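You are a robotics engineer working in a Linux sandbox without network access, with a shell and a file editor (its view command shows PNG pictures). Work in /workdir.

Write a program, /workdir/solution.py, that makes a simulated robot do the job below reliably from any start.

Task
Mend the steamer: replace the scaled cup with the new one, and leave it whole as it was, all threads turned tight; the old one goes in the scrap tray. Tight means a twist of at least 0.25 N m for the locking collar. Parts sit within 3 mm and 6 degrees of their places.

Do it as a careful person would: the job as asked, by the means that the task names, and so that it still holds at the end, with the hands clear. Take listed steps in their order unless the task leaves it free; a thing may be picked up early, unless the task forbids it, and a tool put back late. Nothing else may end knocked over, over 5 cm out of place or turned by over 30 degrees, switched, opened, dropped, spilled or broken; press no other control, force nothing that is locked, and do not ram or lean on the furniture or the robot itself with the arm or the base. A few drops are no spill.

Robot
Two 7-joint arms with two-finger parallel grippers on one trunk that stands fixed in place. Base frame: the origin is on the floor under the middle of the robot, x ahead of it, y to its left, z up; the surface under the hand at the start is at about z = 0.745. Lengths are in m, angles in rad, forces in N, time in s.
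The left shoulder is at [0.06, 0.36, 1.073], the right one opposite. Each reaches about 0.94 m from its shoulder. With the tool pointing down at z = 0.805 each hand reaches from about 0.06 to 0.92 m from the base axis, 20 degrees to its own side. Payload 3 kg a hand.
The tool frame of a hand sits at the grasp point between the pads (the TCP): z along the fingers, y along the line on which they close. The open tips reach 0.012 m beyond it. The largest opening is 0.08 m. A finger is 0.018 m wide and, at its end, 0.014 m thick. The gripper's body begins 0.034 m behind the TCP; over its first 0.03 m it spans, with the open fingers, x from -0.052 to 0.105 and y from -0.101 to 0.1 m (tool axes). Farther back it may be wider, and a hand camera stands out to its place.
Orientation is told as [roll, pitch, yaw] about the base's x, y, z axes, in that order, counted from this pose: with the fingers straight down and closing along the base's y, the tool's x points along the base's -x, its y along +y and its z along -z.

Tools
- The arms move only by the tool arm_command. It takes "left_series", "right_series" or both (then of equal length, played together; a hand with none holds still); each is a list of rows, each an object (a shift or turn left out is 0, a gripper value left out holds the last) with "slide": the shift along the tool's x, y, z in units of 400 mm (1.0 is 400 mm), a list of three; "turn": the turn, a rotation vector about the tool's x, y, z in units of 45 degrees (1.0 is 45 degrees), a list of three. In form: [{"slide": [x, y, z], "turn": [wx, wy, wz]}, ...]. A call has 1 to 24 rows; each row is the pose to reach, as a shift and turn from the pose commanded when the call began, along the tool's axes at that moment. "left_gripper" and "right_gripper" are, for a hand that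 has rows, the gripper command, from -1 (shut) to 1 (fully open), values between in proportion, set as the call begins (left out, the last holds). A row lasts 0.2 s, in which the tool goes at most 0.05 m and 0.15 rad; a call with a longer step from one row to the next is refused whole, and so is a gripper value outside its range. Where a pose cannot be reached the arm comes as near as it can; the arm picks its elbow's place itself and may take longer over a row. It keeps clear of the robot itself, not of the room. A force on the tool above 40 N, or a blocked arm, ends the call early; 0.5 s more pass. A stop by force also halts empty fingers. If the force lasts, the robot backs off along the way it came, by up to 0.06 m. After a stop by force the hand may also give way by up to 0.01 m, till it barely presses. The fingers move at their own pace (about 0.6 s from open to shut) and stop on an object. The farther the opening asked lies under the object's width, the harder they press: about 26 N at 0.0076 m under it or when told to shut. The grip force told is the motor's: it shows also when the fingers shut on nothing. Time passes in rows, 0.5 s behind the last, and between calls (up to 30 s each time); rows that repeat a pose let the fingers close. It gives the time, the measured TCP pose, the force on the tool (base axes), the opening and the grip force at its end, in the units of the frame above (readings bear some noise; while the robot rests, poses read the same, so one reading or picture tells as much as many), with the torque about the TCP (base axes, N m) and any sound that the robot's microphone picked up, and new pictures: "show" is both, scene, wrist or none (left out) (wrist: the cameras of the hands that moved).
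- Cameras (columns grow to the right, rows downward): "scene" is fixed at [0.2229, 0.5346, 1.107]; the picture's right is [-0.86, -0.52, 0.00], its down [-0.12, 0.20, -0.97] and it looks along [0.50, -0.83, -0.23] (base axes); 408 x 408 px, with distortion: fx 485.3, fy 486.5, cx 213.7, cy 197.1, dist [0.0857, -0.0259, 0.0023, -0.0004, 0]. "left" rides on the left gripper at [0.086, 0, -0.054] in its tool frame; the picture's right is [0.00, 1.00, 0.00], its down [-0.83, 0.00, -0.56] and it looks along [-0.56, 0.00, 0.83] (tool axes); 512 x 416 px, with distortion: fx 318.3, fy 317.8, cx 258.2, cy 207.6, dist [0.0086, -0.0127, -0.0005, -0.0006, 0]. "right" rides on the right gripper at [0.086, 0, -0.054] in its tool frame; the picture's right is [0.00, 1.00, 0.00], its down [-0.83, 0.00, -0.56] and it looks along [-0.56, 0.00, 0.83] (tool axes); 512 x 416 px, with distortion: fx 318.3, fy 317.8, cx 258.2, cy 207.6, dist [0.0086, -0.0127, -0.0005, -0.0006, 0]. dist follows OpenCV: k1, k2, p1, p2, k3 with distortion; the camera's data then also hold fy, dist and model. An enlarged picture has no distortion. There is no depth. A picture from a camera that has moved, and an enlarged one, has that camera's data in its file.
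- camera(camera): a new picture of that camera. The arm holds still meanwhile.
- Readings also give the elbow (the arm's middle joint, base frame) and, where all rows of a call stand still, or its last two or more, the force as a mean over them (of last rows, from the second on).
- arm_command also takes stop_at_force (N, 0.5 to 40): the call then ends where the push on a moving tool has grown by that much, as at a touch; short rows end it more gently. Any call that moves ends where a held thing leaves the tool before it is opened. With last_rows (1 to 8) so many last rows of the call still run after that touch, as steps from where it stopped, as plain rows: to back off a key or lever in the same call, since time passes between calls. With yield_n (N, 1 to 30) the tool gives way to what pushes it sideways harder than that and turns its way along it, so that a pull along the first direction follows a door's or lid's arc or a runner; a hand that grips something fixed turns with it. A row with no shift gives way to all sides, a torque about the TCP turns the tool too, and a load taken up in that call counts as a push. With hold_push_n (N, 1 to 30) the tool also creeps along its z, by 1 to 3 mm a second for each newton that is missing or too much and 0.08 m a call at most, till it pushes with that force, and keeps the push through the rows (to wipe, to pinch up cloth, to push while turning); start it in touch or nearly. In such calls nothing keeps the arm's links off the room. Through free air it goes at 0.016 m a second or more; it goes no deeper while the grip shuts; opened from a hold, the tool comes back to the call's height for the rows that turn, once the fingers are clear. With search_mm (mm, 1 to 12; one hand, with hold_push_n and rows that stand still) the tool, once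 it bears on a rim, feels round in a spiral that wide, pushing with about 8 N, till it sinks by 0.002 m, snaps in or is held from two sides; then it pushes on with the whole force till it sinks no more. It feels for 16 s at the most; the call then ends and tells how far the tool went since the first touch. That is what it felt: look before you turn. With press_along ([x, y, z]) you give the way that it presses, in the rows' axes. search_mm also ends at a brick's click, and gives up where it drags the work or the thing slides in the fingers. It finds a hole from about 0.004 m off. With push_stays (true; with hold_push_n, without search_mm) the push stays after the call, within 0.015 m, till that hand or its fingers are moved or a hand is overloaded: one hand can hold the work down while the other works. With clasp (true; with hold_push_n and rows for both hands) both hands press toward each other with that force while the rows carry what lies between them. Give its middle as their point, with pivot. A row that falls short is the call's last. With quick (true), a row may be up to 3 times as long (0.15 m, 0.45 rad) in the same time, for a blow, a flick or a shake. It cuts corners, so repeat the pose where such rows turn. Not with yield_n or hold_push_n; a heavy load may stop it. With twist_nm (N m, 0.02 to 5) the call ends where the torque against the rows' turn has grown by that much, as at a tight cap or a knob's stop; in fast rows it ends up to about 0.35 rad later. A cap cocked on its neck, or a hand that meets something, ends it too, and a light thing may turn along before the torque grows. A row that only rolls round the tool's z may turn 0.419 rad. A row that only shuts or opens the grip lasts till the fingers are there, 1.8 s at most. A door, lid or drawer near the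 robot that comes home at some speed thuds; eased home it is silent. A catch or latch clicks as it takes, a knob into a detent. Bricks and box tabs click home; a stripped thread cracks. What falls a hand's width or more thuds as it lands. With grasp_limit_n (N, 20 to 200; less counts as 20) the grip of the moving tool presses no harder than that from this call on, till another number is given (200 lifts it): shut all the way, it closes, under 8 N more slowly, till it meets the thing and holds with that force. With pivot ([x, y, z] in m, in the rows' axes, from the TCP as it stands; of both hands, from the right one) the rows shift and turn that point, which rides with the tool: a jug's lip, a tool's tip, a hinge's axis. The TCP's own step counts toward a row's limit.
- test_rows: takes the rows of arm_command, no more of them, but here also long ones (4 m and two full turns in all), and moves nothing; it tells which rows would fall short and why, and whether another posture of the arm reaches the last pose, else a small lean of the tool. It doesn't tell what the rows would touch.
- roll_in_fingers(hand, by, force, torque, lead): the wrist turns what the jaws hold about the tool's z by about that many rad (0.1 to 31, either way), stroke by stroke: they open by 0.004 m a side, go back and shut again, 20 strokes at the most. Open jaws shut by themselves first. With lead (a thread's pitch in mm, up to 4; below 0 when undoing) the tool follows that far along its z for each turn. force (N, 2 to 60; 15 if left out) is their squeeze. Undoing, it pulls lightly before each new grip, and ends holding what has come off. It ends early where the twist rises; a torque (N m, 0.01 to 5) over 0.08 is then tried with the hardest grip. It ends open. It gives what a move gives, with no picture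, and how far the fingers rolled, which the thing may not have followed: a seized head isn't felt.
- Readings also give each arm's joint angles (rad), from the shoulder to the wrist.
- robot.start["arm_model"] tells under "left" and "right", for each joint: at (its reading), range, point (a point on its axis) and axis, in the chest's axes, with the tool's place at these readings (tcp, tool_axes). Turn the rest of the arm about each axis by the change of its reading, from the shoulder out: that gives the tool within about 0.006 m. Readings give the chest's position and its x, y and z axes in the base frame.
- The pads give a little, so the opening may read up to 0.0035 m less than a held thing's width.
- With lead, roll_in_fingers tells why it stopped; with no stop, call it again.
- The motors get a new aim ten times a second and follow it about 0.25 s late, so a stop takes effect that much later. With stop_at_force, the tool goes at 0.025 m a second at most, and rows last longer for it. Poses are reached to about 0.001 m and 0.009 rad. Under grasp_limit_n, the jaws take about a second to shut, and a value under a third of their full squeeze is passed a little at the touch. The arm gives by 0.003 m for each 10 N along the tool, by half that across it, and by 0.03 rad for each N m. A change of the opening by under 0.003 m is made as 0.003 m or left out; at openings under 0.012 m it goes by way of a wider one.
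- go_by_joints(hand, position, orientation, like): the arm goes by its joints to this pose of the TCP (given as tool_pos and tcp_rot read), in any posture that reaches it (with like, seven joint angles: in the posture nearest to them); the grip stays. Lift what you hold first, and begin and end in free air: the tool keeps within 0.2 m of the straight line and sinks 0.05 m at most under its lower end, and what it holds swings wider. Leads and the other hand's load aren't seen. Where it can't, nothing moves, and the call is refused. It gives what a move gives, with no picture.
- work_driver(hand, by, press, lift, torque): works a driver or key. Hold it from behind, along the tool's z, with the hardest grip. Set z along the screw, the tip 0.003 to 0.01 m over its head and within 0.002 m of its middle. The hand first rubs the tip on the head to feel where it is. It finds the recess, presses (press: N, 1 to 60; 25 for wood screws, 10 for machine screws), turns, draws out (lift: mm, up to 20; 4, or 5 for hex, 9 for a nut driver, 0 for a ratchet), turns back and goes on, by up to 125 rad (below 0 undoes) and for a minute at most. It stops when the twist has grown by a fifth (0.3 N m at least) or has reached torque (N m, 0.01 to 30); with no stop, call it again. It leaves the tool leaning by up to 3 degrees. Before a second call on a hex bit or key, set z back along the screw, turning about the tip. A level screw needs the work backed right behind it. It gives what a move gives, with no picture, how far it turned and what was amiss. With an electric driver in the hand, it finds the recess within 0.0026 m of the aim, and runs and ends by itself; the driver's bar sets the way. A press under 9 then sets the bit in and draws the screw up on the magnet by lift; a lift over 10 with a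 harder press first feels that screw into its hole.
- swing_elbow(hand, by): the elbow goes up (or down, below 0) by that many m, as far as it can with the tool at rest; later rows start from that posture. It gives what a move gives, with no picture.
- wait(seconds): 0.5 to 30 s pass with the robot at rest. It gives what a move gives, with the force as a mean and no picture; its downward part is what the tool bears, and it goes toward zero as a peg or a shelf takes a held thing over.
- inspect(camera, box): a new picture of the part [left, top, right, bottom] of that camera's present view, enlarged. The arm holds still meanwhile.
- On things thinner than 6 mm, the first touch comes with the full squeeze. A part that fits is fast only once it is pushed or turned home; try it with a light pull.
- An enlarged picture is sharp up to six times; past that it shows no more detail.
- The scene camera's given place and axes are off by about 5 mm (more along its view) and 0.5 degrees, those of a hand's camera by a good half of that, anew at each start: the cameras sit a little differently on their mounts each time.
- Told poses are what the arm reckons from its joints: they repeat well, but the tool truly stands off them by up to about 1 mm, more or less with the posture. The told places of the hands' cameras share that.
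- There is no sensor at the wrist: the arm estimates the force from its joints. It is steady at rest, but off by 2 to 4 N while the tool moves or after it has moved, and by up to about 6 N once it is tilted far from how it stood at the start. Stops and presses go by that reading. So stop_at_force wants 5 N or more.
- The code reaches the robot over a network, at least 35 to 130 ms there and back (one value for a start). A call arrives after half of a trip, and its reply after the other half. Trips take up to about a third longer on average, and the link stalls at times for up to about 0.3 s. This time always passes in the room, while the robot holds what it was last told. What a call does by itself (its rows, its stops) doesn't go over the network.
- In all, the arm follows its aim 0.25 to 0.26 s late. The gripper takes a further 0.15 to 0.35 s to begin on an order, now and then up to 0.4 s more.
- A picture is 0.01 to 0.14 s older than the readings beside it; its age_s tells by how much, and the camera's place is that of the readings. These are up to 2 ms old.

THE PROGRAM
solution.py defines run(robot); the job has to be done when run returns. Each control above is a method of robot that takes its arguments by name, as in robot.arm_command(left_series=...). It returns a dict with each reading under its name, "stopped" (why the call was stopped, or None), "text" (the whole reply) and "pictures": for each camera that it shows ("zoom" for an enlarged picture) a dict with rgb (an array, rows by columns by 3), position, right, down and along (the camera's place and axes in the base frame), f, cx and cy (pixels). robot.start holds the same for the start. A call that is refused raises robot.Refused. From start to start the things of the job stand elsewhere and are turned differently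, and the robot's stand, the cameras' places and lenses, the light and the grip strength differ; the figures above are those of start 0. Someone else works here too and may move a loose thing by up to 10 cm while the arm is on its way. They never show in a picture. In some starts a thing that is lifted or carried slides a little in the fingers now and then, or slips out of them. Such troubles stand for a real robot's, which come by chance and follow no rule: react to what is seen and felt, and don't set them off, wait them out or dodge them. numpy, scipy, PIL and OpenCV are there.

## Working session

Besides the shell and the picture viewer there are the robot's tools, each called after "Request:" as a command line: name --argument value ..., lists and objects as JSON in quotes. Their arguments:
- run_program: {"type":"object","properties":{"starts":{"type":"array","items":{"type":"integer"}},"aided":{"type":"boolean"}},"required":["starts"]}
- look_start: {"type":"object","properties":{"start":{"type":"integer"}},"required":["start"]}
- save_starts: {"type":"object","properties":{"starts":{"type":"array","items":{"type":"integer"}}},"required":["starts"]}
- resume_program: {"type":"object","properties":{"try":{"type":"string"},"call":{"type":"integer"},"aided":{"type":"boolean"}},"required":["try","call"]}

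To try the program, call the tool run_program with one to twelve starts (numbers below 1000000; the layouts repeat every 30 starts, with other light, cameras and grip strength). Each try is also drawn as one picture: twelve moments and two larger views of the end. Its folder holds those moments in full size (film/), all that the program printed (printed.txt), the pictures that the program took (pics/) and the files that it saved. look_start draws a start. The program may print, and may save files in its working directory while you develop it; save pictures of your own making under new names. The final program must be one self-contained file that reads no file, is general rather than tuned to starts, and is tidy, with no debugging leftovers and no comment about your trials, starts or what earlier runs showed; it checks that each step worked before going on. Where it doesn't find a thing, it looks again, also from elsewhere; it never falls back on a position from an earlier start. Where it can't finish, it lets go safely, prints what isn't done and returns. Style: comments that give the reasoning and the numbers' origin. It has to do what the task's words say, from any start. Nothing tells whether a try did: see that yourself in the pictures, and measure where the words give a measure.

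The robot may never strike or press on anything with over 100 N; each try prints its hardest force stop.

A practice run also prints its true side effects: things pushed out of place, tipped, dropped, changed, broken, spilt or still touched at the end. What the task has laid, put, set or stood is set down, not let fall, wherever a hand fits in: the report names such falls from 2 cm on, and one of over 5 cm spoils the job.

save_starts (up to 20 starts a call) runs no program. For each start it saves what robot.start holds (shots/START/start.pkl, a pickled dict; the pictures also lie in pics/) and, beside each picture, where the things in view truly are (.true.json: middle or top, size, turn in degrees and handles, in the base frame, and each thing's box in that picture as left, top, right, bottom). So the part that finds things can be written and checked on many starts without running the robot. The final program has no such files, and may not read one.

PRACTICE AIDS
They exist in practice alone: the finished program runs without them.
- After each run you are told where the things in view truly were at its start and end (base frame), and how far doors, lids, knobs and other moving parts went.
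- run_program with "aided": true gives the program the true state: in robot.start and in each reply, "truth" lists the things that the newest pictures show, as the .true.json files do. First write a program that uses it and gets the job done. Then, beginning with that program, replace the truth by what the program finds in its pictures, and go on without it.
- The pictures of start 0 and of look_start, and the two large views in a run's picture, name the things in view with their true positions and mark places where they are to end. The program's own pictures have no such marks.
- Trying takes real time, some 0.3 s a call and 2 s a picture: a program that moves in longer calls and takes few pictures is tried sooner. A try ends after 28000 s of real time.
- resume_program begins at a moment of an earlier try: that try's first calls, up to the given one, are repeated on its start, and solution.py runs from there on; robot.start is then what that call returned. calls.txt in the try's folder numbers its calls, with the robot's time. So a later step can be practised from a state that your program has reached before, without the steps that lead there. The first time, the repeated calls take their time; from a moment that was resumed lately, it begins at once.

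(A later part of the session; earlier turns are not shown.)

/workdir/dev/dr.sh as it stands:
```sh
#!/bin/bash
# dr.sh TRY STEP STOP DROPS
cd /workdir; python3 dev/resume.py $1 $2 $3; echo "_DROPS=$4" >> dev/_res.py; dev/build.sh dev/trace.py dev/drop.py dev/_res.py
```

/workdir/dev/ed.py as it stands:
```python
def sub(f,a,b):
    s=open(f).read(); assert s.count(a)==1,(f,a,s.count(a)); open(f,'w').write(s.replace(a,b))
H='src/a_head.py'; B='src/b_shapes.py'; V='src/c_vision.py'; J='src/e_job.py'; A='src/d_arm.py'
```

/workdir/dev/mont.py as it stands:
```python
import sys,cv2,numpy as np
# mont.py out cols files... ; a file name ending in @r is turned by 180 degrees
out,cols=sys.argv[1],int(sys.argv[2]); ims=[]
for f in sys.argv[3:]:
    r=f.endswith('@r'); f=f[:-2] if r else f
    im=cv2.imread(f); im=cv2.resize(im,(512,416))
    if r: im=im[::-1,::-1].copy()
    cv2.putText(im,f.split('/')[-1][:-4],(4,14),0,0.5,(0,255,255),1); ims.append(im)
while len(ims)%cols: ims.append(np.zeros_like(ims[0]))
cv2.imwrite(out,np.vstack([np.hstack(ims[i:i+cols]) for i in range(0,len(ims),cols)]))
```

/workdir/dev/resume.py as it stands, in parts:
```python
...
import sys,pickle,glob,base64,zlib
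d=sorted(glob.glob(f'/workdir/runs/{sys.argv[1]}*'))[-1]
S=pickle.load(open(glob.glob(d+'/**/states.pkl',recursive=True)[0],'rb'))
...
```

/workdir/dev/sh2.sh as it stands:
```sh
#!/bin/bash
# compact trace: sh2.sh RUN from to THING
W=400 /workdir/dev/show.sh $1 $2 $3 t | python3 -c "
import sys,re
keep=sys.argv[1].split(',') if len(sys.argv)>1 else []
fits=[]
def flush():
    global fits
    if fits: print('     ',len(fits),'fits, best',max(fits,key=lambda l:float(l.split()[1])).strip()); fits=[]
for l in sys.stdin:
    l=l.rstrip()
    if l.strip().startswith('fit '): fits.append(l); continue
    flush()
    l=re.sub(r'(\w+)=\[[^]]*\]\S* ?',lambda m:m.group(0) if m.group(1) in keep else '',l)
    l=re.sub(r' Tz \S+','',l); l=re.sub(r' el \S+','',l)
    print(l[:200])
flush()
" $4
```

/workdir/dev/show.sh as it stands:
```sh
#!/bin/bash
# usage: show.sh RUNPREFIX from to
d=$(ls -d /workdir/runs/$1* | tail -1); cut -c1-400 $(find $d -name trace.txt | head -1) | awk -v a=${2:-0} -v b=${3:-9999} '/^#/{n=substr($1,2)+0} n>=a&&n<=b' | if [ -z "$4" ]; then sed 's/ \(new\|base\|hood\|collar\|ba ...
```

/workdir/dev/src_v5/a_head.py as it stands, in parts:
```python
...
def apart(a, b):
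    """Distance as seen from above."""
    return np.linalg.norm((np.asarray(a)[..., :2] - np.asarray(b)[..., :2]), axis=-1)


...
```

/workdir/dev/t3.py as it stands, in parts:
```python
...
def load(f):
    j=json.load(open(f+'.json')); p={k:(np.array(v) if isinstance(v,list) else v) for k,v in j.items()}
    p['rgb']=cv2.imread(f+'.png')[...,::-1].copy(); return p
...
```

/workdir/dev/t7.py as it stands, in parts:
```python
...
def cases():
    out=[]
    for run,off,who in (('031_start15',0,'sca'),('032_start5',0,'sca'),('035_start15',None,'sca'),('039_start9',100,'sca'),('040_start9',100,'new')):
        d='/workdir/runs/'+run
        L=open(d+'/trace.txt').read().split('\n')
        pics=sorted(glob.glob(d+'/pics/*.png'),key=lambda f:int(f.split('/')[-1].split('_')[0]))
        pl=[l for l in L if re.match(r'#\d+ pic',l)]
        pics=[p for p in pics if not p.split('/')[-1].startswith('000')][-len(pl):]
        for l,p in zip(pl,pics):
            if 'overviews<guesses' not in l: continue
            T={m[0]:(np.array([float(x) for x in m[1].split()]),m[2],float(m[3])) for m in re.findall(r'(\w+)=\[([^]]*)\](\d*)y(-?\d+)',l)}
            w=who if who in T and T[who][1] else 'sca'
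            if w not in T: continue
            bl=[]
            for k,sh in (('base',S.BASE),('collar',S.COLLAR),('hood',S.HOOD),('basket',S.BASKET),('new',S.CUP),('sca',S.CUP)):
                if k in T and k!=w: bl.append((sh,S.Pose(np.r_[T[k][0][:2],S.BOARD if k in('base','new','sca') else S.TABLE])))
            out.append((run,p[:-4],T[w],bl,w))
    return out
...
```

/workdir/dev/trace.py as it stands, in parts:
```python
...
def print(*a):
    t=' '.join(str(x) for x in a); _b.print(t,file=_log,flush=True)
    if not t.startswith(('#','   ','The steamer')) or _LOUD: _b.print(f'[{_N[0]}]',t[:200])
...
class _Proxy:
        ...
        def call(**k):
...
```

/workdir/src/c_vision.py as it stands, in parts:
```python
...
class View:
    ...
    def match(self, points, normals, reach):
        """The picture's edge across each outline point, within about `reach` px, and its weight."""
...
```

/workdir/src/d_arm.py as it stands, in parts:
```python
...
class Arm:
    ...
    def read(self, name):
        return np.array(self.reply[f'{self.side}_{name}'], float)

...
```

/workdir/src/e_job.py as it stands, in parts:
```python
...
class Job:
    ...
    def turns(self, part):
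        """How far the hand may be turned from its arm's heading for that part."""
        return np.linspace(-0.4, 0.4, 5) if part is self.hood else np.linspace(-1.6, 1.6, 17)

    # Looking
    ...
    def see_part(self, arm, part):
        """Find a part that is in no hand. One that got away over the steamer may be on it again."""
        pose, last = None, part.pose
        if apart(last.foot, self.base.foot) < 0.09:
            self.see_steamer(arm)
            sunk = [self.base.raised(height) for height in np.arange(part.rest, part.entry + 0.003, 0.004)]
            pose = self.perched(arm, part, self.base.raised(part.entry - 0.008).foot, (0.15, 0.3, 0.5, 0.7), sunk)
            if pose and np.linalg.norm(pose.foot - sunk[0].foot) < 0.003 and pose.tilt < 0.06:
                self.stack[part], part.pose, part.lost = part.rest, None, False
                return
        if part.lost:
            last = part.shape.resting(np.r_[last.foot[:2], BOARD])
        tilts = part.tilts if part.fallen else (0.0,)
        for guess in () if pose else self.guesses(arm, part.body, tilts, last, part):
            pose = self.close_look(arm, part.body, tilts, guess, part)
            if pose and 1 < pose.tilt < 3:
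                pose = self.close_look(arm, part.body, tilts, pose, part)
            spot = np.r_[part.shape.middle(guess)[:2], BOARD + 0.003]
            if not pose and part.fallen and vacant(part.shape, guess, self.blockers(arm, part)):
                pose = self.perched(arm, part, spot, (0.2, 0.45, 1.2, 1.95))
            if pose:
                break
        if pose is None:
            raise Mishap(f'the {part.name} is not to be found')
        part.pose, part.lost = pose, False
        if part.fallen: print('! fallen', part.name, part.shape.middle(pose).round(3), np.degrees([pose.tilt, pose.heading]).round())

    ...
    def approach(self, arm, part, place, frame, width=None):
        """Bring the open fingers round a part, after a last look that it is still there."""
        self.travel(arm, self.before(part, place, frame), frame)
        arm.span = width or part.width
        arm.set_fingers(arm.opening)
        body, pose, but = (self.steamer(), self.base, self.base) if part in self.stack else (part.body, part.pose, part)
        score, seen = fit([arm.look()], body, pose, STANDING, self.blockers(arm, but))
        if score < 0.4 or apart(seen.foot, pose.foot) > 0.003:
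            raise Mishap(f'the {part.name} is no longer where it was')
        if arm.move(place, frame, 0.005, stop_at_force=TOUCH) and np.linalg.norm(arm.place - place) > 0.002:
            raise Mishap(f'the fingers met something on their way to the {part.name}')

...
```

View /workdir/dev/m.png

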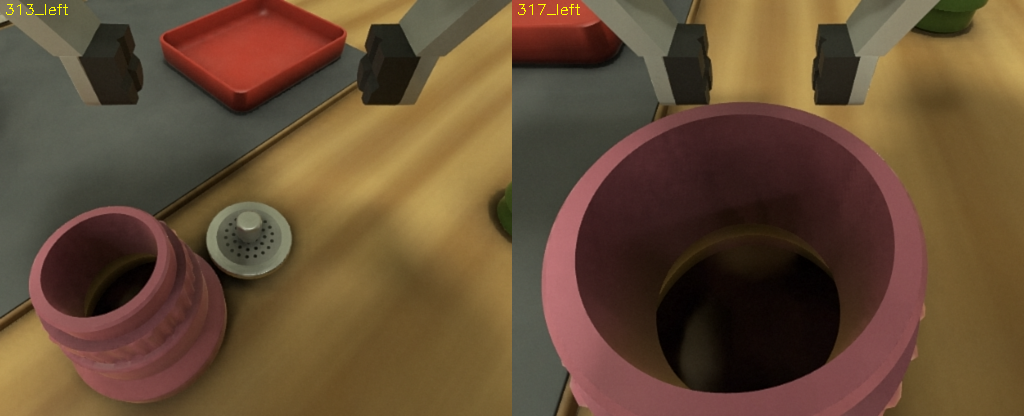

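```bash
cd /workdir; cat > /tmp/e1.py <<'EOF'
import sys; sys.path.insert(0,'dev')
from ed import *
sub(J,"""        if score < 0.4 or apart(seen.foot, pose.foot) > 0.003:
""","""        if score and (score < 0.4 or apart(seen.foot, pose.foot) > 0.003):  # no score: a neighbour hides it
""")
sub(J,"""        return np.linspace(-0.4, 0.4, 5) if part is self.hood else np.linspace(-1.6, 1.6, 17)
""","""        most = 0.4 if part is self.hood else 3.0 if part.fallen else 1.6  # a fall may end beside anything
        return np.arange(-most, most + 0.1, 0.2)
""")
sub(J,"""                self.stack[part], part.pose, part.lost = part.rest, None, False
                return
""","""                self.stack[part], part.pose, part.lost = part.rest, None, False
                return
            if pose and pose.foot[2] < sunk[0].foot[2] - 0.003:  # deeper than it can be
                pose = None
""")
EOF
python3 /tmp/e1.py; dev/dr.sh 034_start10 3 9 "[('herb basket',0.06)]"; cat dev/_res.py; cat dev/drop.py
```

```text
/workdir/runs/034_start10 call 85 take off the herb basket

import base64,zlib
_RESUME=(3,_pickle.loads(zlib.decompress(base64.b64decode(b'eJyNnW9oZOd5xWXFilx1i+Jkm80G4a06IDaoCLWuWiHmvq8YI2S0Uyvaqh0EU8VjeQe1k+zKuzutLTegQGV7ywY1zZTGLixt16GhhE0hbbMlurs0oZSW8YfQwn5JUkRo/tRpEwrKh0JJ5+h9z/Ockr+GJD/P3nnvc86993id817t3sN/9IXLQyd/fbB3/ubITuvq9Wu93+idf+rGcvyLsWLn9oOxl3s333m5+4GdF2bet3Xl6qWZD3Tff/03W1evtl7o3Tz1vquXtq5cvnb9anfreu+jvZsjJ0f2bo5efjYd8tHehaH93hMPPdN7uXexd/7CQxfest/bHr058uz1F3Yu4SvD7fnejVfSr77l5kPV3lNPPbXy3cFfJ/91Yeh675kbT7zrys2n//z+R/89/tXjl9/52r/24zemfv6RT058PfYGv7z91u2fwFm2f9LOceEtL/W233HjiSeTuG/HoR/614/+dZznpd6Np17uwZq/ib/7nx/ZvvZy7/ucev/kxO96+uBzx+eb/xaHTu2/uXb3Vnxwe6cYe/C1HznwM++/VPzzM9+In/qTzivPvfgVGyz//X3++o8/8A+e8fAxzPbVuPfhNOuPO+PX/uXjf/cfT38rfnpnrfVr7/6n+zxr/vvIX/9B03335K9vyYyXbo5cufrspau49y4MXRge/P3vXOlefra3zO/cfPiZ1rVLP0TM244/86X63341PlP83Ke+cvjZ+KEvf+infvvdP/oOef6X3vfLH/7fb8UvnX7nJz/+yKvxYw+/48Zn3vv2kP/+Pn/9v/7siV+9cvHvy89++ZW3/fXFt9/70wff/IU3vv7Hxf83/ObD13Hb/+Axv3O+ObgzvhJ/BtY/9g/3B4YPXE9j3hy5tnNl8AB+z7d/5YuPnMz7tsHT8ov+tGyf/j7PSu29vzU09OLpO2GwcHnxbojg9zQPjA8+1zV+o183HntQkWOOD/3z28IV46GhP/iEfF6V46uyjnxeKeS8hcxTyJwn/Pjjnw7fXLtbkqkFTC1gagFTSzq+IsckLXkd4YoxteTPq3J8VdaRzyuFnLeQeQqZs5B1TnigCeuU5DvLR8Zv9PvG1A6mdjC1p3W68t26HF+RY5L2vI5wxZja8+dVOb4q68jnlULOK7q6hcxZyDqF6JLv9gvxQf0xvvvYSAC/vlOGF0/P3CMPZjB+7dWzxu9pjhsPvmtMz8H0HEzPwfQ8rX+79DUPSl+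nK9+ty/EVOSZ5ntcRrhjT8/x5VY6vyjryefI8n7eQeQqZs5B1CtEl3+0X4oOsc1yIb0H8DOJzkHn0ugQ/1/wJDzJusH7rHrkYaxgP5jduHtSMB9815rUG81qDea3BvNZgXmswr3Wa4aj08/ZLP9fd0te/XfqaB6Wv05Xv1uX4ihyTrnVeR7hizGudP6/K8VVZRz5P1zqft5B5CpmzkHUK0SXf7Rfig6xzXIhvQfwM4nOQeYx5rfP1Mh5cxyAzGw+uu94Pxuf2Oyd8+s4/hueK379HvvvYvvHQ0J7xQLvx4LvGvMfAvMfAvMfAvMfAvMfAvMfAvMfAvMfAvMfSbCMyT7rH0gxHpZ+3X/q57pa+/u3S1zwoRZd8ty7HV+SYdI/ldYQrh+5Vusfy51U5virryOfpHsvnLWSeQuYsZJ1CdMl3+4X4IOscF+JbED+D+BxkHmPeY/l6GfMeyzMb8x7L94Ox3mMDXcG92gs+277ehyc80AS998gX794yfu3VV42PdnvGA6+MeT+DeT+DeT+DeT+DeT+DeT+DeT+DeT+DeT+DeT+DeT+n+Ssy81mZc1xmG5F50v2cZjgq/bz90s91txR/StFeii75bl2Or8gx6X7O6whXDt2rdD/nz6tyfFXWkc/T/ZzPW8g8hcxZyDqF6JLv9gvxQdY5LsS3IH4G8Vnun4ox7+d8vYx5P+eZjXk/5/vBmPdz1hXcq73gs+0b6/080G48uG9l5leNB/e53v8nvP/mF8Lgn+v3yAOvjAe/rzUe/N7d+PPHnzDmcwTmcwTmcwTmcwTmcwTmcwTmcwTmcwTmcwTmcwTmcwTmcwTmcwTmc5R0zYuWGZm/IjOflTnHZbYRmSc9R2mGo9LP2y/Fw1L8KUV7Kbrku3U5viLHpOcoryNcOXSv0nOUP6/K8VVZRz5Pz1E+byHzFDJnIesUoku+2y/EB1nnuBDfgvgZxOcg8xjzOcrXy5jPUZ7ZmM9Rvh+M+RxlXcG92gs+274xn6Os3ZjPUb6fjfkcZX+MB8+FaLljjH8/FA/1uTvhYuxB+M75L94jD/5jPDjOeOC58eCfZ8aD328Z81kG81kG81kG81kG81kG81kG81kG81kG81kG81kG81kG81kG81kG81kG81kG81lO2huity4aa6JrXrTMyPwVmfmszDkus43IPOlZTjMcleJzKR6W4k8p2kvRJd+ty/EVOSY9y3kd4cqhe5We5fx5VY6vyjryeXqW83kLmaeQOQtZpxBd8t1+IT7IOseF+BbEzyA+B5nHmM9yvl7GfJbzzMZ8lvP9YMxnOesK7tVe8Nn2jfksZ+3GfJbz/WzMZzn7Y8xnOT8vxnyWs4fG+izj33/kORW9feOUI/a8n/AgA+D5PfKD2982Prf/pnG7/VXjwfUyZoaAmSFgZgiYGQJmhoCZIWBmCJgZAmaGgJkhYGYImBkCZoaAmSFgZgiYGQJmhoCZIWBmSPKnK550xIeWaG+I3rporImuedEyI/NXZOazMue4zDYi86QMydeiFJ9L8bAUf0rRXoou+W5djq/IMSlD8jrClUP3KmVI/rwqx1dlHfk8ZUg+byHzFDJnIesUoku+2y/EB1nnuBDfgvgZxOcg8xgzQ/L1MmaG5JmNmSH5fjBmhmRdwb3aCz7bvjEzJGs3Zobk+9mYGZL9MWaG5OfFmBmSPTRmhuTn0ZgZkn02Zobk5904zWTXwniQG+LJm8aDnDlhHMv8ATN/wMwfMPMHzPwBM3/AzB8w8wfM/AEzf8DMHzDzB8z8ATN/wMwfMPMHzPxJum8ZM3/AzB8w8wfM/AEzf8DMn+RPVzzpiA8t0d4QvXXRWBNd86JlRuavyMxnZc5xmW1E5kn5k69FKT6X4mEp/pSivRRd8t26HF+RY1L+5HWEK4fuVcqf/HlVjq/KOvJ5yp983kLmKWTOQtYpRJd8t1+ID7LOcSG+BfEziM9B5jFm/uTrZcz8yTMbM3/y/WDM/Mm6gnu1F3y2fWPmT9ZuzPzJ97Mx8yf7Y8z8yc+LMfMne2jM/MnPozHzJ/tszPzJz7sx8ydfC2PmT84TY+YPfp35A2b+gJk/YOYPmPkDZv6AmT9g5g+Y+QNm/oCZP2DmD5j5A2b+gJk/YOYPmPmTtN4yZv6AmT9g5g+Y+QNm/oCZP8mfrnjSER9aor0heuuisSa65kXLjMxfkZnPypzjMtuIzJPyJ1+LUnwuxcNS/ClFeym65Lt1Ob4ix6T8yesIVw7dq5Q/+fOqHF+VdeTzlD/5vIXMU8ichaxTiC75br8QH2Sd40J8C+JnEJ+DzGPM/MnXy5j5k2c2Zv7k+8GY+ZN1BfdqL/hs+8bMn6zdmPmT72dj5k/2x5j5k58XY+ZP9tCY+ZOfR2PmT/bZmPmTn3dj5k++Fsb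Mn5wnxswffMb8ATN/wMwfMPMHzPwBM3/AzB8w8wfM/AEzf8DMHzDzB8z8ATN/wMwfMPMHzPxJ+m4ZM3/AzB8w8wfM/AEzf8DMn+RPVzzpiA8t0d4QvXXRWBNd86JlRuavyMxnZc5xmW1E5kn5k69FKT6X4mEp/pSivRRd8t26HF+RY1L+5HWEK4fuVcqf/HlVjq/KOvJ5yp983kLmKWTOQtYpRJd8t1+ID7LOcSG+BfEziM9B5jFm/uTrZcz8yTMbM3/y/WDM/Mm6gnu1F3y2fWPmT9ZuzPzJ97Mx8yf7Y8z8yc+LMfMne2jM/MnPozHzJ/tszPzJz7sx8ydfC2PmT84TY+YP/vfJo/+5R2YWgZlFYGYRmFkEZhaBmUVgZhGYWQRmFoGZRWBmEZhZBGYWgZlFYGYRmFkEZhYlfbeMmUVgZhGYWQRmFoGZRWBmUfKnK550xIeWaG+I3rporImuedEyI/NXZOazMue4zDai16uUa1GKz6V4WIo/pWgvRZd8ty7HV+SYlEV5HeHKoXuVsih/XpXjq7KOfJ6yKJ+3kHkKmbOQdQrRJd/tF+KDrHNciG9B/Azic5B5jJlF+XoZM4vyzMbMonw/GDOLsq7gXu0Fn23fmFmUtRszi/L9bMwsyv4YM4vy82LMLMoeGjOL8vNozCzKPhszi/LzbswsytfCmFmU88SYWTS4VpZFYGYRmFkEZhaBmUVgZhGYWQRmFoGZRWBmEZhZBGYWgZlFYGYRmFkEZhaBmUVgZhGYWQRmFoGZRWBmEZhZBGYWgZlFyZ+ueNIRH1qivSF666KxJrrmRcuMzF+Rmc/KnOMy24her1KuRSk+l+JhKf6Uor0UXfLduhxfkWNSFuV1hCuH7lXKovx5VY6vyjryecqifN5C5ilkzkLWKUSXfLdfiA+yznEhvgXxM4jPQeYxZhbl62XMLMozGzOL8v1gzCzKuoJ7tRd8tn1jZlHWbswsyvezMbMo+2PMLMrPizGzKHtozCzKz6Mxsyj7bMwsys+7MbMoXwtjZlHOE2PNoqQnxEEmWS6BmUtg5hKYuQRmLoGZS2DmEpi5BGYugZlLYOYSmLkEZi6BmUtg5hKYuQRmLoGZS2DmEpi5BGYugZlLYOYSmLkEZi4lf7riSUd8aIn2huiti8aa6JoXLTMyf0VmPitzjstsI3q9SrkWpfhcioel+FOK9lJ0yXfrcnxFjkm5lNcRrhy6VymX8udVOb4q68jnKZfyeQuZp5A5C1mnEF3y3X4hPsg6x4X4FsTPID4HmceYuZSvlzFzKc9szFzK94MxcynrCu7VXvDZ9o2ZS1m7MXMp38/GzKXsjzFzKT8vxsyl7KExcyk/j8bMpeyzMXMpP+/GzKV8LYyZSzlPjJlL+Xqd8NDQUGQugZlLYOYSmLkEZi6BmUtg5hKYuQRmLoGZS2DmEpi5BGYugZlLYOYSmLkEZi6BmUtg5hKYuQRmLoGZS1ljEO1BPDnh5sGweQWmV2B6BaZXYHoFpldgegWmV2B6BaZXYHoFpldgegWmV2B6BaZXYHoFpldgegWmV2B6lTUG0X7Cg2fdPAHTEzA9AdMTMD0B0xMwPQHTEzA9AdMTMD0B0xMwPQHTEzA9AdMTMD0B0xMwPQHTk6zxRPvpO6OmHUztYGoHUzuY2sHUDqZ2MLWDqR1M7WBqB1M7mNrB1A6mdjC1g6kdTO1gas8aT/Q+V4yZXjD1gqkXTL1g6gVTL5h6wdQLpl4w9YKpF0y9YOoFUy+YesHUC6ZeMPWCqTdrPNH7Rv+U6QVTL5h6wdQLpl4w9YKpF0y9YOoFUy+YesHUC6ZeMPWCqRdMvWDqBfu7A6eivztwyvQO/lltesHUC6ZeMPWCqRdMvWDqBVMvmHrB1AumXjD1gqkXTL1g6gVTL5h6wdQLpt6s8UTv/puPml4w9YKpF0y9YOoFUy+YesHUC6ZeMPWCqRdMvWDf0/6o6QX7nvZHo+9pfzT6nvZHTS/Y97Q/anqPdk+bXjD1gqkXTL1g6gVTL5h6wdQLpl4w9YKpF0y9YOoFUy+YesHUC6ZeMPWCqTdrNL3p9wHYr3jGtIOpHUztYGoHUzuY2sG+5/mMaQf7nuczph3se57PRN/zfCb6nuczph3se57PRN/zfCb6nuczph3se57PmHYwtQ9+323awdQOpnYwtYOpHUztYGoHUzuY2sHUDqZ2MLWDqR1M7WBqB1M7mNrB1A6m9qwxkKn9O+cnTDv4wPapTph28Dnbpzph2sF3bJ/qhGkH+z7Viej7VCdMO9j3qU5E36c6EX2f6oRpB/s+1Yno+1Qnou9TnTDtYN+nOmHawdR+8e5jph1M7WBqB1M7mNrB1A6mdjC1g6kdTO1gagdTO5jawdQOpnYwtYOpHUztYGrPGgNZtaf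f12KvzqT5AD6wvYKT5gP4nO0VnDQfwL5XcDL6XsHJ6HsFJ6PvFZw0H8C+V3Ay+l7Byeh7BSfNB7DvFZyMvldwMvpewUnzAex7BSfNBzB9SOdNPgz+ndt8ANMHMH0A0wcwfQDTBzB9ANMHMH0A0wcwfQDTBzB9ANMHMH0A0wcwfQDTBzB9yBoDmT6k8yYf2u0p8wF8YHu3pswH8DnbuzVlPoB979ZU9L1bU9H3bk1F37s1ZT6Afe/WVPS9W1PR925NmQ9g37s1FX3v1lT0vVtT5gPY925NmQ9g+pDOm3z4/PF58wFMH8D0AUwfwPQBTB/A9AFMH8D0AUwfwPQBTB/A9AFMH8D0AUwfwPQBTB/A9CFrDGT6kM6bfDi3P20+gA9sL820+QA+Z3tppqPvpZk2H8C+l2Y6+l6a6eh7aabNB7DvpZmOvpdmOvpemmnzAex7aaaj76WZjr6XZtp8APtemmnzAUwf0nndh/TvvfiZJzPmCZiegOkJmJ6A6QmYnoDpCZiegOkJmJ6A6QmYnoDpCZiegOkJmJ6A6QmYnoDpSdYYyPQknXfYmJ48uD1rnoAPbJ/DrHkC9n0Os9H3OcxG3+cwG32fw2z0fQ6z0fc5zEbf5zAbfZ/DbPR9DrPR9znMRt/nMBt9n8Ns9H0Os9H3OcyaJ2Df5zBrnoDpSTrvsDE9efzxx80TMD0B0xMwPQHTEzA9AdMTMD0B0xMwPQHTEzA9AdMTMD0B0xMwPQHTEzA9AdOTrDGQ6Uk677AxPTn43Jx5Aj6wDnouegc9Z56AvYOei95Bz0XvoOeid9Bz0Tvouegd9Fz0Dnouegc9F72DnoveQc9F76DnonfQc9E76DnzBOwd9Jx5AqYn6bzDxupJ+v+V8PNz5s0fMP0B0x8w/QHTHzD9AdMfMP0B0x8w/QHTHzD9AdMfMP0B0x8w/QHTHzD9AdOfrDGQ6U8677Ax/UmzJX+ePFowf8DeFS5E7woXzB+wd4UL0bvChehd4UL0rnAhele4EL0rXIjeFS5E7woXoneFC9G7woXoXeFC9K5wIXpXuBC9K1yI3hUumD9g+pPOO2xMf9JsyZ/XdwrzB0x/wPQHTH/A9AdMf8D0B0x/wPQHTH/A9AdMf8D0B0x/wPQHTH/A9AdMf8D0J2sMZPqTzjtsTH/SbMmfoaFF6XQWpdNZlE5nUTqdRel0FqXTWZROZ1E6nUXpdBal01mUTmdROp1F6XQWpdNZlE5nUTqdRel0FqXTWZROZ9H8AdOfdN5hY/qTZkv+NA9q0uPUpMepSY9Tkx6nJj1OTXqcmvQ4NelxatLj1KTHqUmPU5MepyY9Tk16nJr0ODXpcWrS49Skx6lJj1Mzf8D0J5132Jj+pNncn/T/iaPvWJJ+Z0n6nSXpd5ak31mSfmdJ+p0l6XeWpN9Zkn5nSfqdJel3lqTfWZJ+Z0n6nSXpd5ak31mSfmdJ+p0l6XeWzCswvUrnHTamV2m2UWN6dfrOsvRBy9IHLUsftCx90LL0QcvSBy1LH7QsfdCy9EHL0gctSx+0LH3QsvRBy9IHLUsftCx90LL0QcvSBy1LH7RsXoHpVTrvsDG9SrONGtOr54oV6ZJWpEtakS5pRbqkFemSVqRLWpEuaUW6pBXpklakS1qRLmlFuqQV6ZJWpEtakS5pRbqkFemSVqRLWpEuaUW6sxXzKp132JhepdlGjenVG/269FB16aHq0kPVpYeqSw9Vlx6qLj1UXXqouvRQdemh6tJD1aWHqksPVZceqi49VF16qLr0UHXpoerSQ9Wld6ubV+m8w8b0Ks02aqxepX4LXc+q9Fmr0metSp+1Kn3WqvRZq9JnrUqftSp91qr0WavSZ61Kn7Uqfdaq9Fmr0metSp+1Kn3WqvRZq9JnrUqftSr93ar5ls47bEzf0myjxvQtzZ98239zTXqxNenF1qQXW5NebE16sTXpxdakF1uTXmxNerE16cXWpBdbk15sTXqxNenF1qQXW5NebE16sTXpxdakF1uTHnDNfEvnHTamb2m2UWP6luZPvh3trku/ti792rr0a+vSr61Lv7Yu/dq69Gvr0q+tS7+2Lv3auvRr69KvrUu/ti792rr0a+vSr61Lv7Yu/dp69H5tXfq1dfMtnXfYmL6l2UaN6VuaP/lWjDWkm2tIN9eQbq4h3VxDurmGdHMN6eYa0s01pJtrSDfXkG6uId1cQ7q5hnRzDenmGtLNNaSba0g314jezTWkm2tIL9kw38D0Lc02akzf0vzJt9de3ZBeb0N6vQ3p9Tak19uQXm9Der0N6fU2pNfbkF5vQ3q9Den1NqTX25Beb0N6vQ3p9Tak19uQXm9Der2N6L3ehvR6G9JpbphvYPqWZhs1pm9pfvct7QlAX9aUfrAp/WBT+sGm9INN6Qe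b0g82pR9sSj/YlH6wKf1gU/rBpvSDTekHm9IPNqUfbEo/2JR+sCn9YDN6P9iM/nNsmrZ/KWs39s60ad6C6W2aedSY3iZdp4zp7cW7m9I/bkr/uCn946b0j5vSP25K/7gp/eOm9I+b0j9uSv+4Kf3jpvSPm9I/bkr/uCn946b0j5vSP25K/7gZvX/cNG+zxiDajb2X3DRvwfQ2zTxqTG+TrlPG9PbOcks6zZZ0mi3pNFvSabak02xJp9mSTrMlXWRLusiWdJEt6SJb0kW2oneRreg/t6QV/eeWtGwPYZ45iBZj7y5b0uG2zCswvQLTKzC9AtOrsQdb0ntuSe+5Jb3nlvSeW9J7bkn/uCX945b0j1vR+8ct0w6mdjD3mub1g5w3yDxB5gwyv7F3mlvS7W6ZP2D6A6Y/YPqT5nF/0p4h9INt6Ubb0o22pRttSzfall6yLb1kW3rJdvResh39Z0q0o/9MiXb0nynRjv4zJdrRf6ZEO/rPlMBsXT1vkHmM/Z39dvR39tvR39lvR39nvx39Pf129Pf029Hf029Hf0+/Hf09/bZd0+xPEN+C+BnE5+C6hqLPMxxd+4gxr2nyZyz6zKeiezgeff50TT9/vI3175O9892WzndbOt9t6VW3pVfdjt6rbtt1BPM6gnkdwbyOYF7HNM+eHhPku0HWDHKuIDMEmS3IzMa8B8C8B8C8LllvEB+C+BPEN/PQe/Ntuy5gXpekZcyY1yXpGjfmdTm337HrAvYOuiMddEe63Y50u53o3W4n+s9J6ET/OQmd6D8noRP95yR0ov+chE70n5PQif4Oeyf6O+yd6O+wd6K/w96xa5FnCzKzsb/D3pEOuiMddEc66I55C6a3abYxY3qb5hw3prcvnr4s/e9l6X8vR+9/L5tvYPoGpm9g+gamb2D6lo8J8t0gawY5V5AZgswWZGZj76AvSy9/2TxJ5x0zpidphnFjevLg9o50vjvRO9+d6O+270R/t30n+rvtO9Hfbd+J/m77TvR3jXeiv2u8E/1d453o7xrvmPY8j7G/a7xjGtP6Y8bUmM41bqwa035QdLLXpM+9Fr3PvWZ6wdQLpl4w9YKpN38e5Pgg6wRZP8h5g8wTfJ0xm5O60prjxtSV1k+6Bv/ck062G72T7UZ/L7gb/b3gbvT3grvR3wvuRn8vuBv9Pc1u9Pc0u9Hf0+xGf0+za7ryPMbUktYZN6aWtGbS8s2156U/fT56f/q8aQFTC5hawNQCppb8eZDjg6wTZP0g5w0yj3x33Obk/GmdNP+TR7vSb+5G7zd3o78LuRv9Xcjd6O9C7kZ/F3I3+ruQu9HfTduN/m7abvR303ajv5u2a/PneeS74zYn50/r+PxpDzE6xA/a/GDOD+b8YM4P5vxgzp8/D3J8kHWCrB/kvMacH8yZ03dPG3Pmkz+d6uHW1Q+c/Olw3/unW701/elWs3/5wkP93vO/fn9u5NpH5r/Yvn/r9f9++tt/OHn/3MyLv/ehLy3e/9mlg6OfPl6//9jHDife/+LWfaz7ykvf54/L4oI//I85+96/sOCNl3qXujP/B4dMvUA='))))
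_STOP=9
_DROPS=[('herb basket',0.06)]

ATTEMPTS=5
_move=Arm.move
def _move2(s,place,frame=None,pace=0.04,**k):
    job=_JOB[0]
    while s.load and s.load.name=='new cup' and _DROPS and _DROPS[0][0]=='scaled cup': _DROPS.pop(0)
    if s.load and _DROPS and s.load.name==_DROPS[0][0] and s.load_pose().tilt<0.8:
        f=s.load_pose().foot
        r0,r1=apart(f,job.base.foot),apart(place-s.place+f,job.base.foot); R=_DROPS[0][1]
        if min(r0,r1)<R<max(r0,r1):
            _DROPS.pop(0); print('! drop at',R)
            _move(s,s.place+(place-s.place)*(R-r0)/(r1-r0),None,pace)
            s.set_fingers(0.066)
    return _move(s,place,frame,pace,**k)
Arm.move=_move2
```

Request:
resume_program --try "034_start10" --call 85 --aided true

```text
start 10: the program ran to its end; ended at 1713 s after 558 calls; force stops 0; side effects: none; picture: runs/050_start10/film.png
truly, at the start (base frame, m): new cup middle [0.673, 0.229, 0.781], turned 90.0 degrees; vent lid middle [0.71, 0.11, 0.872], turned -90.0 degrees; locking collar middle [0.71, 0.11, 0.866], turned -90.0 degrees; face hood middle [0.71, 0.11, 0.935], turned -90.0 degrees; scrap top [0.625, -0.165, 0.758], turned -90.0 degrees; scrap tray middle [0.625, -0.165, 0.765], turned -90.0 degrees
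truly, at the end (base frame, m): new cup middle [0.673, 0.229, 0.781], turned 90.0 degrees; herb basket middle [0.381, -0.129, 0.759], turned 110.0 degrees; vent lid middle [0.379, -0.044, 0.76], turned 156.0 degrees; locking collar middle [0.492, 0.03, 0.781], turned -20.0 degrees; face hood middle [0.699, 0.508, 0.789], turned -59.0 degrees; scaled cup middle [0.711, 0.109, 0.826], turned -90.0 degrees; scrap top [0.625, -0.165, 0.758], turned -90.0 degrees
15.7
[269] ! perched vent lid 0.32 [0.853 0.14  0.783] 68.9
[277] ! perched vent lid 0.3 [ 0.839 -0.038  0.78 ] 114.0
[284] ! perched vent lid 0.3 [0.841 0.126 0.785] 76.3
[295] ! perched vent lid 0.29 [ 0.382 -0.038  0.77 ] 109.5
[302] ! perched vent lid 0.21 [ 0.697 -0.157  0.771] 69.6
[312] ! perched vent lid 0.14 [0.642 0.479 0.781] 110.8
[318] ! perched vent lid 0.18 [ 0.554 -0.176  0.778] 106.3
[318] take off the vent lid: the vent lid is not to be found
[327] ! perched vent lid 0.56 [0.711 0.108 0.863] 0.3
[333] ! perched vent lid 0.09 [0.671 0.076 0.773] 25.6
[343] ! perched vent lid 0.29 [0.841 0.131 0.784] 76.8
[349] ! perched vent lid 0.26 [0.839 0.076 0.782] 117.0
[358] ! perched vent lid 0.23 [ 0.856 -0.022  0.786] 66.9
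[365] ! perched vent lid 0.27 [0.837 0.11  0.788] 116.3
[374] ! perched vent lid 0.27 [ 0.383 -0.038  0.77 ] 109.0
[380] ! perched vent lid 0.21 [ 0.659 -0.127  0.772] 25.8
[389] ! perched vent lid 0.14 [0.642 0.484 0.782] 110.1
[396] ! perched vent lid 0.18 [ 0.526 -0.188  0.776] 112.9
[396] take off the vent lid: the vent lid is not to be found
[405] ! perched vent lid 0.54 [0.711 0.108 0.863] 1.5
[411] ! perched vent lid 0.13 [0.664 0.074 0.775] 111.1
[423] ! perched vent lid 0.31 [0.841 0.116 0.784] 77.2
[429] ! perched vent lid 0.29 [ 0.851 -0.134  0.788] 62.1
[437] ! perched vent lid 0.31 [ 0.838 -0.051  0.78 ] 114.3
[443] ! perched vent lid 0.25 [0.852 0.026 0.788] 63.3
[453] ! perched vent lid 0.2 [ 0.698 -0.15   0.771] 69.3
[459] ! perched vent lid 0.26 [ 0.382 -0.037  0.772] 110.8
[467] ! perched vent lid 0.14 [0.641 0.482 0.785] 109.7
[473] ! perched vent lid 0.18 [ 0.554 -0.138  0.778] 106.4
[473] take off the vent lid: the vent lid is not to be found
[482] ! perched vent lid 0.56 [0.711 0.108 0.863] 0.9
[488] ! perched vent lid 0.06 [0.671 0.078 0.774] 26.5
[500] ! perched vent lid 0.27 [0.839 0.124 0.791] 78.8
[506] ! perched vent lid 0.31 [0.841 0.107 0.784] 78.2
[515] ! perched vent lid 0.31 [ 0.838 -0.072  0.78 ] 115.3
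[522] ! perched vent lid 0.29 [0.837 0.104 0.787] 116.3
[532] ! perched vent lid 0.29 [ 0.382 -0.038  0.77 ] 109.5
[538] ! perched vent lid 0.23 [ 0.656 -0.127  0.772] 25.7
[547] ! perched vent lid 0.14 [0.644 0.483 0.78 ] 110.4
[553] ! perched vent lid 0.17 [ 0.559 -0.196  0.776] 109.4
[553] take off the vent lid: the vent lid is not to be found
[558] Not done: take off the vent lid; scrap the scaled cup; put on the new cup; put on the herb basket; put on the vent lid; put on the locking collar
```

```bash
cd /workdir; dev/sh2.sh 050 284 297 lid | cut -c1-200; ls runs/050_start10/pics | sed -n '1,200p' | tr '\n' ' ' | sed 's/_left.json//g; s/[0-9]*_left.png//g' | cut -c1-900
```

```text
#284 pic left look_at<perched<see_part lid=[0.379 -0.044 0.760]136y156 
      96 fits, best fit 0.38 [0.8292 0.1273 0.7790]
! perched vent lid 0.3 [0.841 0.126 0.785] 76.3
#285 889.1 l _move2<go<travel [0.3623 0.2228 1.1187] [-0.00 -0.01 -0.29] F [3 0 1] w 0.071 q[1.0 -0.8 -0.5 2.6 -0.3 1.3 0.5]
#286 890.3 l tuck_elbow<travel<overviews [0.3625 0.2226 1.1186] [-0.00 -0.01 -0.29] F [2 1 0] w 0.071 q[0.7 -0.7 -0.2 2.6 -0.2 1.3 0.3] left hand out of reach, approached as far as the arm can: row 1
#287 pic left overviews<guesses<see_part lid=[0.379 -0.044 0.760]136y156 
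#288 909.4 l _move2<go<travel [0.3703 -0.0342 0.8766] [0.00 -0.00 0.53] F [1 -1 -0] w 0.071 q[0.8 0.2 0.1 2.4 -0.0 0.6 1.5]
#289 pic left look_at<close_look<see_part lid=[0.379 -0.044 0.760]136y156 
      51 fits, best fit 0.54 [0.3874 -0.0440 0.7679]
#290 912.0 l _move2<go<travel [0.3767 -0.0447 0.8677] [-0.00 0.01 0.09] F [2 -2 -0] w 0.071 q[0.7 0.2 0.2 2.4 -0.1 0.6 1.0]
#291 pic left look_at<close_look<see_part lid=[0.379 -0.044 0.760]136y156 
      50 fits, best fit 0.38 [0.3843 -0.0429 0.7769]
#292 917.8 l _move2<go<travel [0.3777 -0.0262 0.8908] [0.00 0.00 -2.20] F [1 -1 -1] w 0.071 q[0.4 0.2 0.5 2.4 -0.1 0.6 -1.2]
#293 pic left look_at<perched<see_part lid=[0.379 -0.044 0.760]136y156 
#294 922.9 l _move2<go<travel [0.3635 -0.0375 0.8892] [0.00 -0.00 0.40] F [3 -0 1] w 0.071 q[0.7 0.2 0.2 2.4 -0.1 0.6 1.4]
#295 pic left look_at<perched<see_part lid=[0.379 -0.044 0.760]136y156 
      96 fits, best fit 0.41 [0.3948 -0.0374 0.7768]
! perched vent lid 0.29 [ 0.382 -0.038  0.77 ] 109.5
#296 928.2 l _move2<go<travel [0.6343 -0.1453 0.9636] [-0.00 0.01 0.01] F [2 0 -0] w 0.071 q[0.6 0.8 0.1 1.1 -0.1 1.2 0.8]
#297 929.2 l _move2<go<travel [0.6336 -0.1478 0.9658] [0.00 -0.00 -0.00] F [2 1 -0] w 0.071 q[0.6 0.8 0.1 1.1 -0.1 1.2 0.8]
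110  114  119  127  129  132  134  137  140  142  144  147  149  151  154  156  159  163  168  170  172  175  177  180  182  184  186  189  191  194  197  199  201  203  206  208  210  213  215  217  220  223  225  230  234  245  251  254  258  266  273  277  283  289  291  294  296  298  300  303  306  310  312  314  316  318  321  323  325  327  329  331  334  337  339  342  344  346  348  350  352  356  358  360  363  365  367  372  375  377  379  381  383  385  387  392  396  398  402  404  
```

```bash
cd /workdir; cat > dev/pic.py <<'EOF'
# pic.py RUN call... -> file names of the pictures of those traced calls
import sys,glob,re,os
d=glob.glob(f'/workdir/runs/{sys.argv[1]}*')[0]
calls=[int(m.group(1)) for m in (re.match(r'#(\d+) pic',l) for l in open(d+'/trace.txt')) if m]
files=sorted(glob.glob(d+'/pics/*.png'),key=lambda f:int(os.path.basename(f).split('_')[0]))
files=[f for f in files if not os.path.basename(f).startswith('000')][-len(calls):]
print(' '.join(files[calls.index(int(c))]+'@r' for c in sys.argv[2:]))
EOF
python3 dev/mont.py dev/m.png 2 $(python3 dev/pic.py 050 289 291 293 295)
```

```text
(no output)
```

View /workdir/dev/m.png

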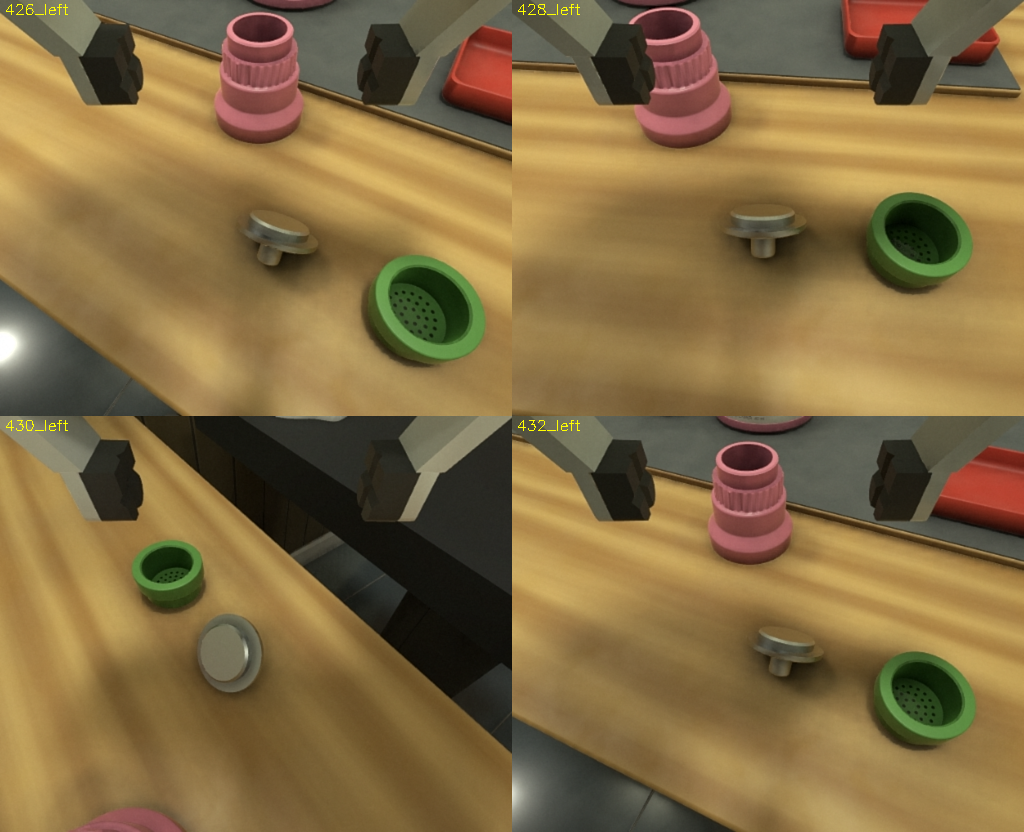

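```bash
cd /workdir; ls dev/*.py | tr '\n' ' '; cat > /tmp/lid.py <<'EOF'
import sys,json,pickle; sys.path.insert(0,'/workdir/dev')
import numpy as np,cv2
src=''.join(open(f'/workdir/src/{n}.py').read() for n in ('a_head','b_shapes','c_vision','d_arm','e_job'))
exec(src)
d='/workdir/runs/050_start10/'
print(open(d+'pics/426_left.json').read()[:700])
st=pickle.load(open(d+'states.pkl','rb')); print(type(st), len(st))
EOF
python3 /tmp/lid.py; sed -n 1,80p dev/trace.py
```

```text
dev/_res.py dev/_res15.py dev/ba.py dev/drop.py dev/e1.py dev/e10.py dev/e11.py dev/e12.py dev/e13.py dev/e14.py dev/e15.py dev/e2.py dev/e3.py dev/e4.py dev/e5.py dev/e6.py dev/e7.py dev/e8.py dev/e9.py dev/ed.py dev/lib0.py dev/mk15.py dev/mont.py dev/ortho.py dev/ov.py dev/pic.py dev/prof.py dev/resume.py dev/shapes.py dev/side.py dev/summ.py dev/t1.py dev/t10.py dev/t2.py dev/t3.py dev/t4.py dev/t5.py dev/t6.py dev/t7.py dev/t8.py dev/t9.py dev/trace.py dev/vis.py dev/x1.py dev/x2.py dev/x3.py dev/x4.py dev/x5.py {"position": [0.2951, -0.0778, 0.9298], "right": [-0.5022, 0.8648, -0.0007], "down": [0.7147, 0.4155, 0.5627], "along": [0.4869, 0.282, -0.8267], "f": 318.3, "cx": 258.2, "cy": 207.6, "fy": 317.8, "dist": [0.0086, -0.0127, -0.0005, -0.0006, 0], "model": "radial", "age_s": 0.046}
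<class 'dict'> 7

# ---- development tracing (not part of the final program)
import sys as _sys, time as _time, pickle as _pickle
import builtins as _b
_log=open('trace.txt','w')
def print(*a):
    t=' '.join(str(x) for x in a); _b.print(t,file=_log,flush=True)
    if not t.startswith(('#','   ','The steamer')) or _LOUD: _b.print(f'[{_N[0]}]',t[:200])
_LOUD=False; _N=[0]
def _f(v,n=4): return '['+' '.join(f'%.{n}f'%x for x in v)+']'
class _Proxy:
    def __init__(s,r): s.r=r; s.start=r.start; s.Refused=r.Refused; s.n=0; s.truth={}
    def __getattr__(s,name):
        def call(**k):
            o=getattr(s.r,name)(**k); s.n+=1; _N[0]=s.n
            fr=_sys._getframe(1); names=[]
            while fr and len(names)<5:
                if fr.f_code.co_name not in('play','move','<lambda>','<listcomp>','look'): names.append(fr.f_code.co_name)
                fr=fr.f_back
            h=k.get('camera') or ('left' if name=='wait' else None) or k.get('hand') or ('left' if 'left_series' in k else 'right')
            if name=='test_rows':
                if 'short' in o['text']: print(f'#{s.n} test',o['text'][:150])
            elif name in('camera','inspect'):
                s.truth={t['name']:t for t in o.get('truth') or [] if 'centre' in t}
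                print(f'#{s.n} pic {h}','<'.join(names[:3]),' '.join(f"{n.split()[-1] if 'cup' not in n else n[:3]}={_f(t['centre'],3)}{t['tilt'] or ''}y{t['yaw']:.0f}" for n,t in s.truth.items() if n not in('leaflet','grey work board')))
            else:
                L=[l for l in o['text'].split('\n') if not l.startswith(('left_','right_','chest','t:','truth','pictures')) and 'joints allow' not in l and 'stops so far' not in l]
                L=' | '.join(L).replace("; the commanded pose now lies on the row's line, as far along as the tool got",'').replace('the force on the tool changed by as much as was asked','force')
                print(f'#{s.n} {o["t"]} {h[0]}','<'.join(names[:3]),_f(o[h+'_tool_pos']),_f(o[h+'_tcp_rot'],2),'F',_f(o[h+'_force'],0),'Tz %.2f'%o[h+'_torque'][2],'w',o[h+'_grip_width'],'el %.2f'%o[h+'_elbow'][1],'q'+_f(o[h+'_joint angles'],1),L[:300])
            return o
        return call
def _wrap(name,show):
    f=globals()[name]
    def g(*a,**k):
        r=f(*a,**k)
        if 'find_held' not in [x.name for x in __import__('traceback').extract_stack(limit=5)]: print('      ',name,show(r,a))
        return r
    globals()[name]=g
_wrap('fit',lambda r,a:'%.2f %s'%(r[0],_f(r[1].foot)))
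_wrap('find_held',lambda r,a:'%.2f %s tilt %.1f  shift %s'%(r[0],_f(r[1].foot),np.degrees(r[1].tilt),_f((r[1].foot-a[2].foot)@a[3].frame*1e3,1)))
_wrap('calibrate',lambda r,a:'%.2f %s %s'%(r[0],_f(r[1]*1e3,1),_f(r[2].foot)))
_wrap('find_tray',lambda r,a:r)
_run=run
def run(robot):
    _run(_Proxy(robot))

# state snapshots at each step, and resuming from them
def _state(job):
    P=lambda p: p and (p.foot,p.frame)
    return dict(parts=[(P(p.pose),p.fallen,job.stack.get(p)) for p in job.parts],order=[job.parts.index(p) for p in job.stack],wound=job.wound,base=P(job.base),tray=job.tray,
                spots=None if job.spots is None else job.spots.astype('f4'),arms=[(a.mount,a.calibrated) for a in job.arms])
def _restore(job,s):
    P=lambda p: p and Pose(*p)
    for p,(pose,fallen,_) in zip(job.parts,s['parts']): p.pose,p.fallen=P(pose),fallen; p.lost=bool(fallen and pose and pose[0][2]>0.81)
    job.stack={job.parts[i]:s['parts'][i][2] for i in s['order']}
    job.wound,job.base,job.tray,job.spots=s['wound'],P(s['base']),s['tray'],s['spots'].astype(float)
    job.leaflet=job.base.foot+[0.155,0.14,0]
    for a,(m,c) in zip(job.arms,s['arms']): a.mount,a.calibrated=m,c
_RESUME=None; _STOP=99; _JOB=[None]; _PATCH=None
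_steps=Job.steps
def _steps2(job):
    _JOB[0]=job; states={}
    if _RESUME: _restore(job,_RESUME[1])
    if _PATCH: _PATCH(job)
    for i,st in enumerate(_steps(job)):
        if _RESUME and i<_RESUME[0]: continue
        if i>_STOP: return
        states[i]=(_N[0],st[0],_state(job)); _pickle.dump(states,open('states.pkl','wb'))
        yield st
Job.steps=_steps2
```

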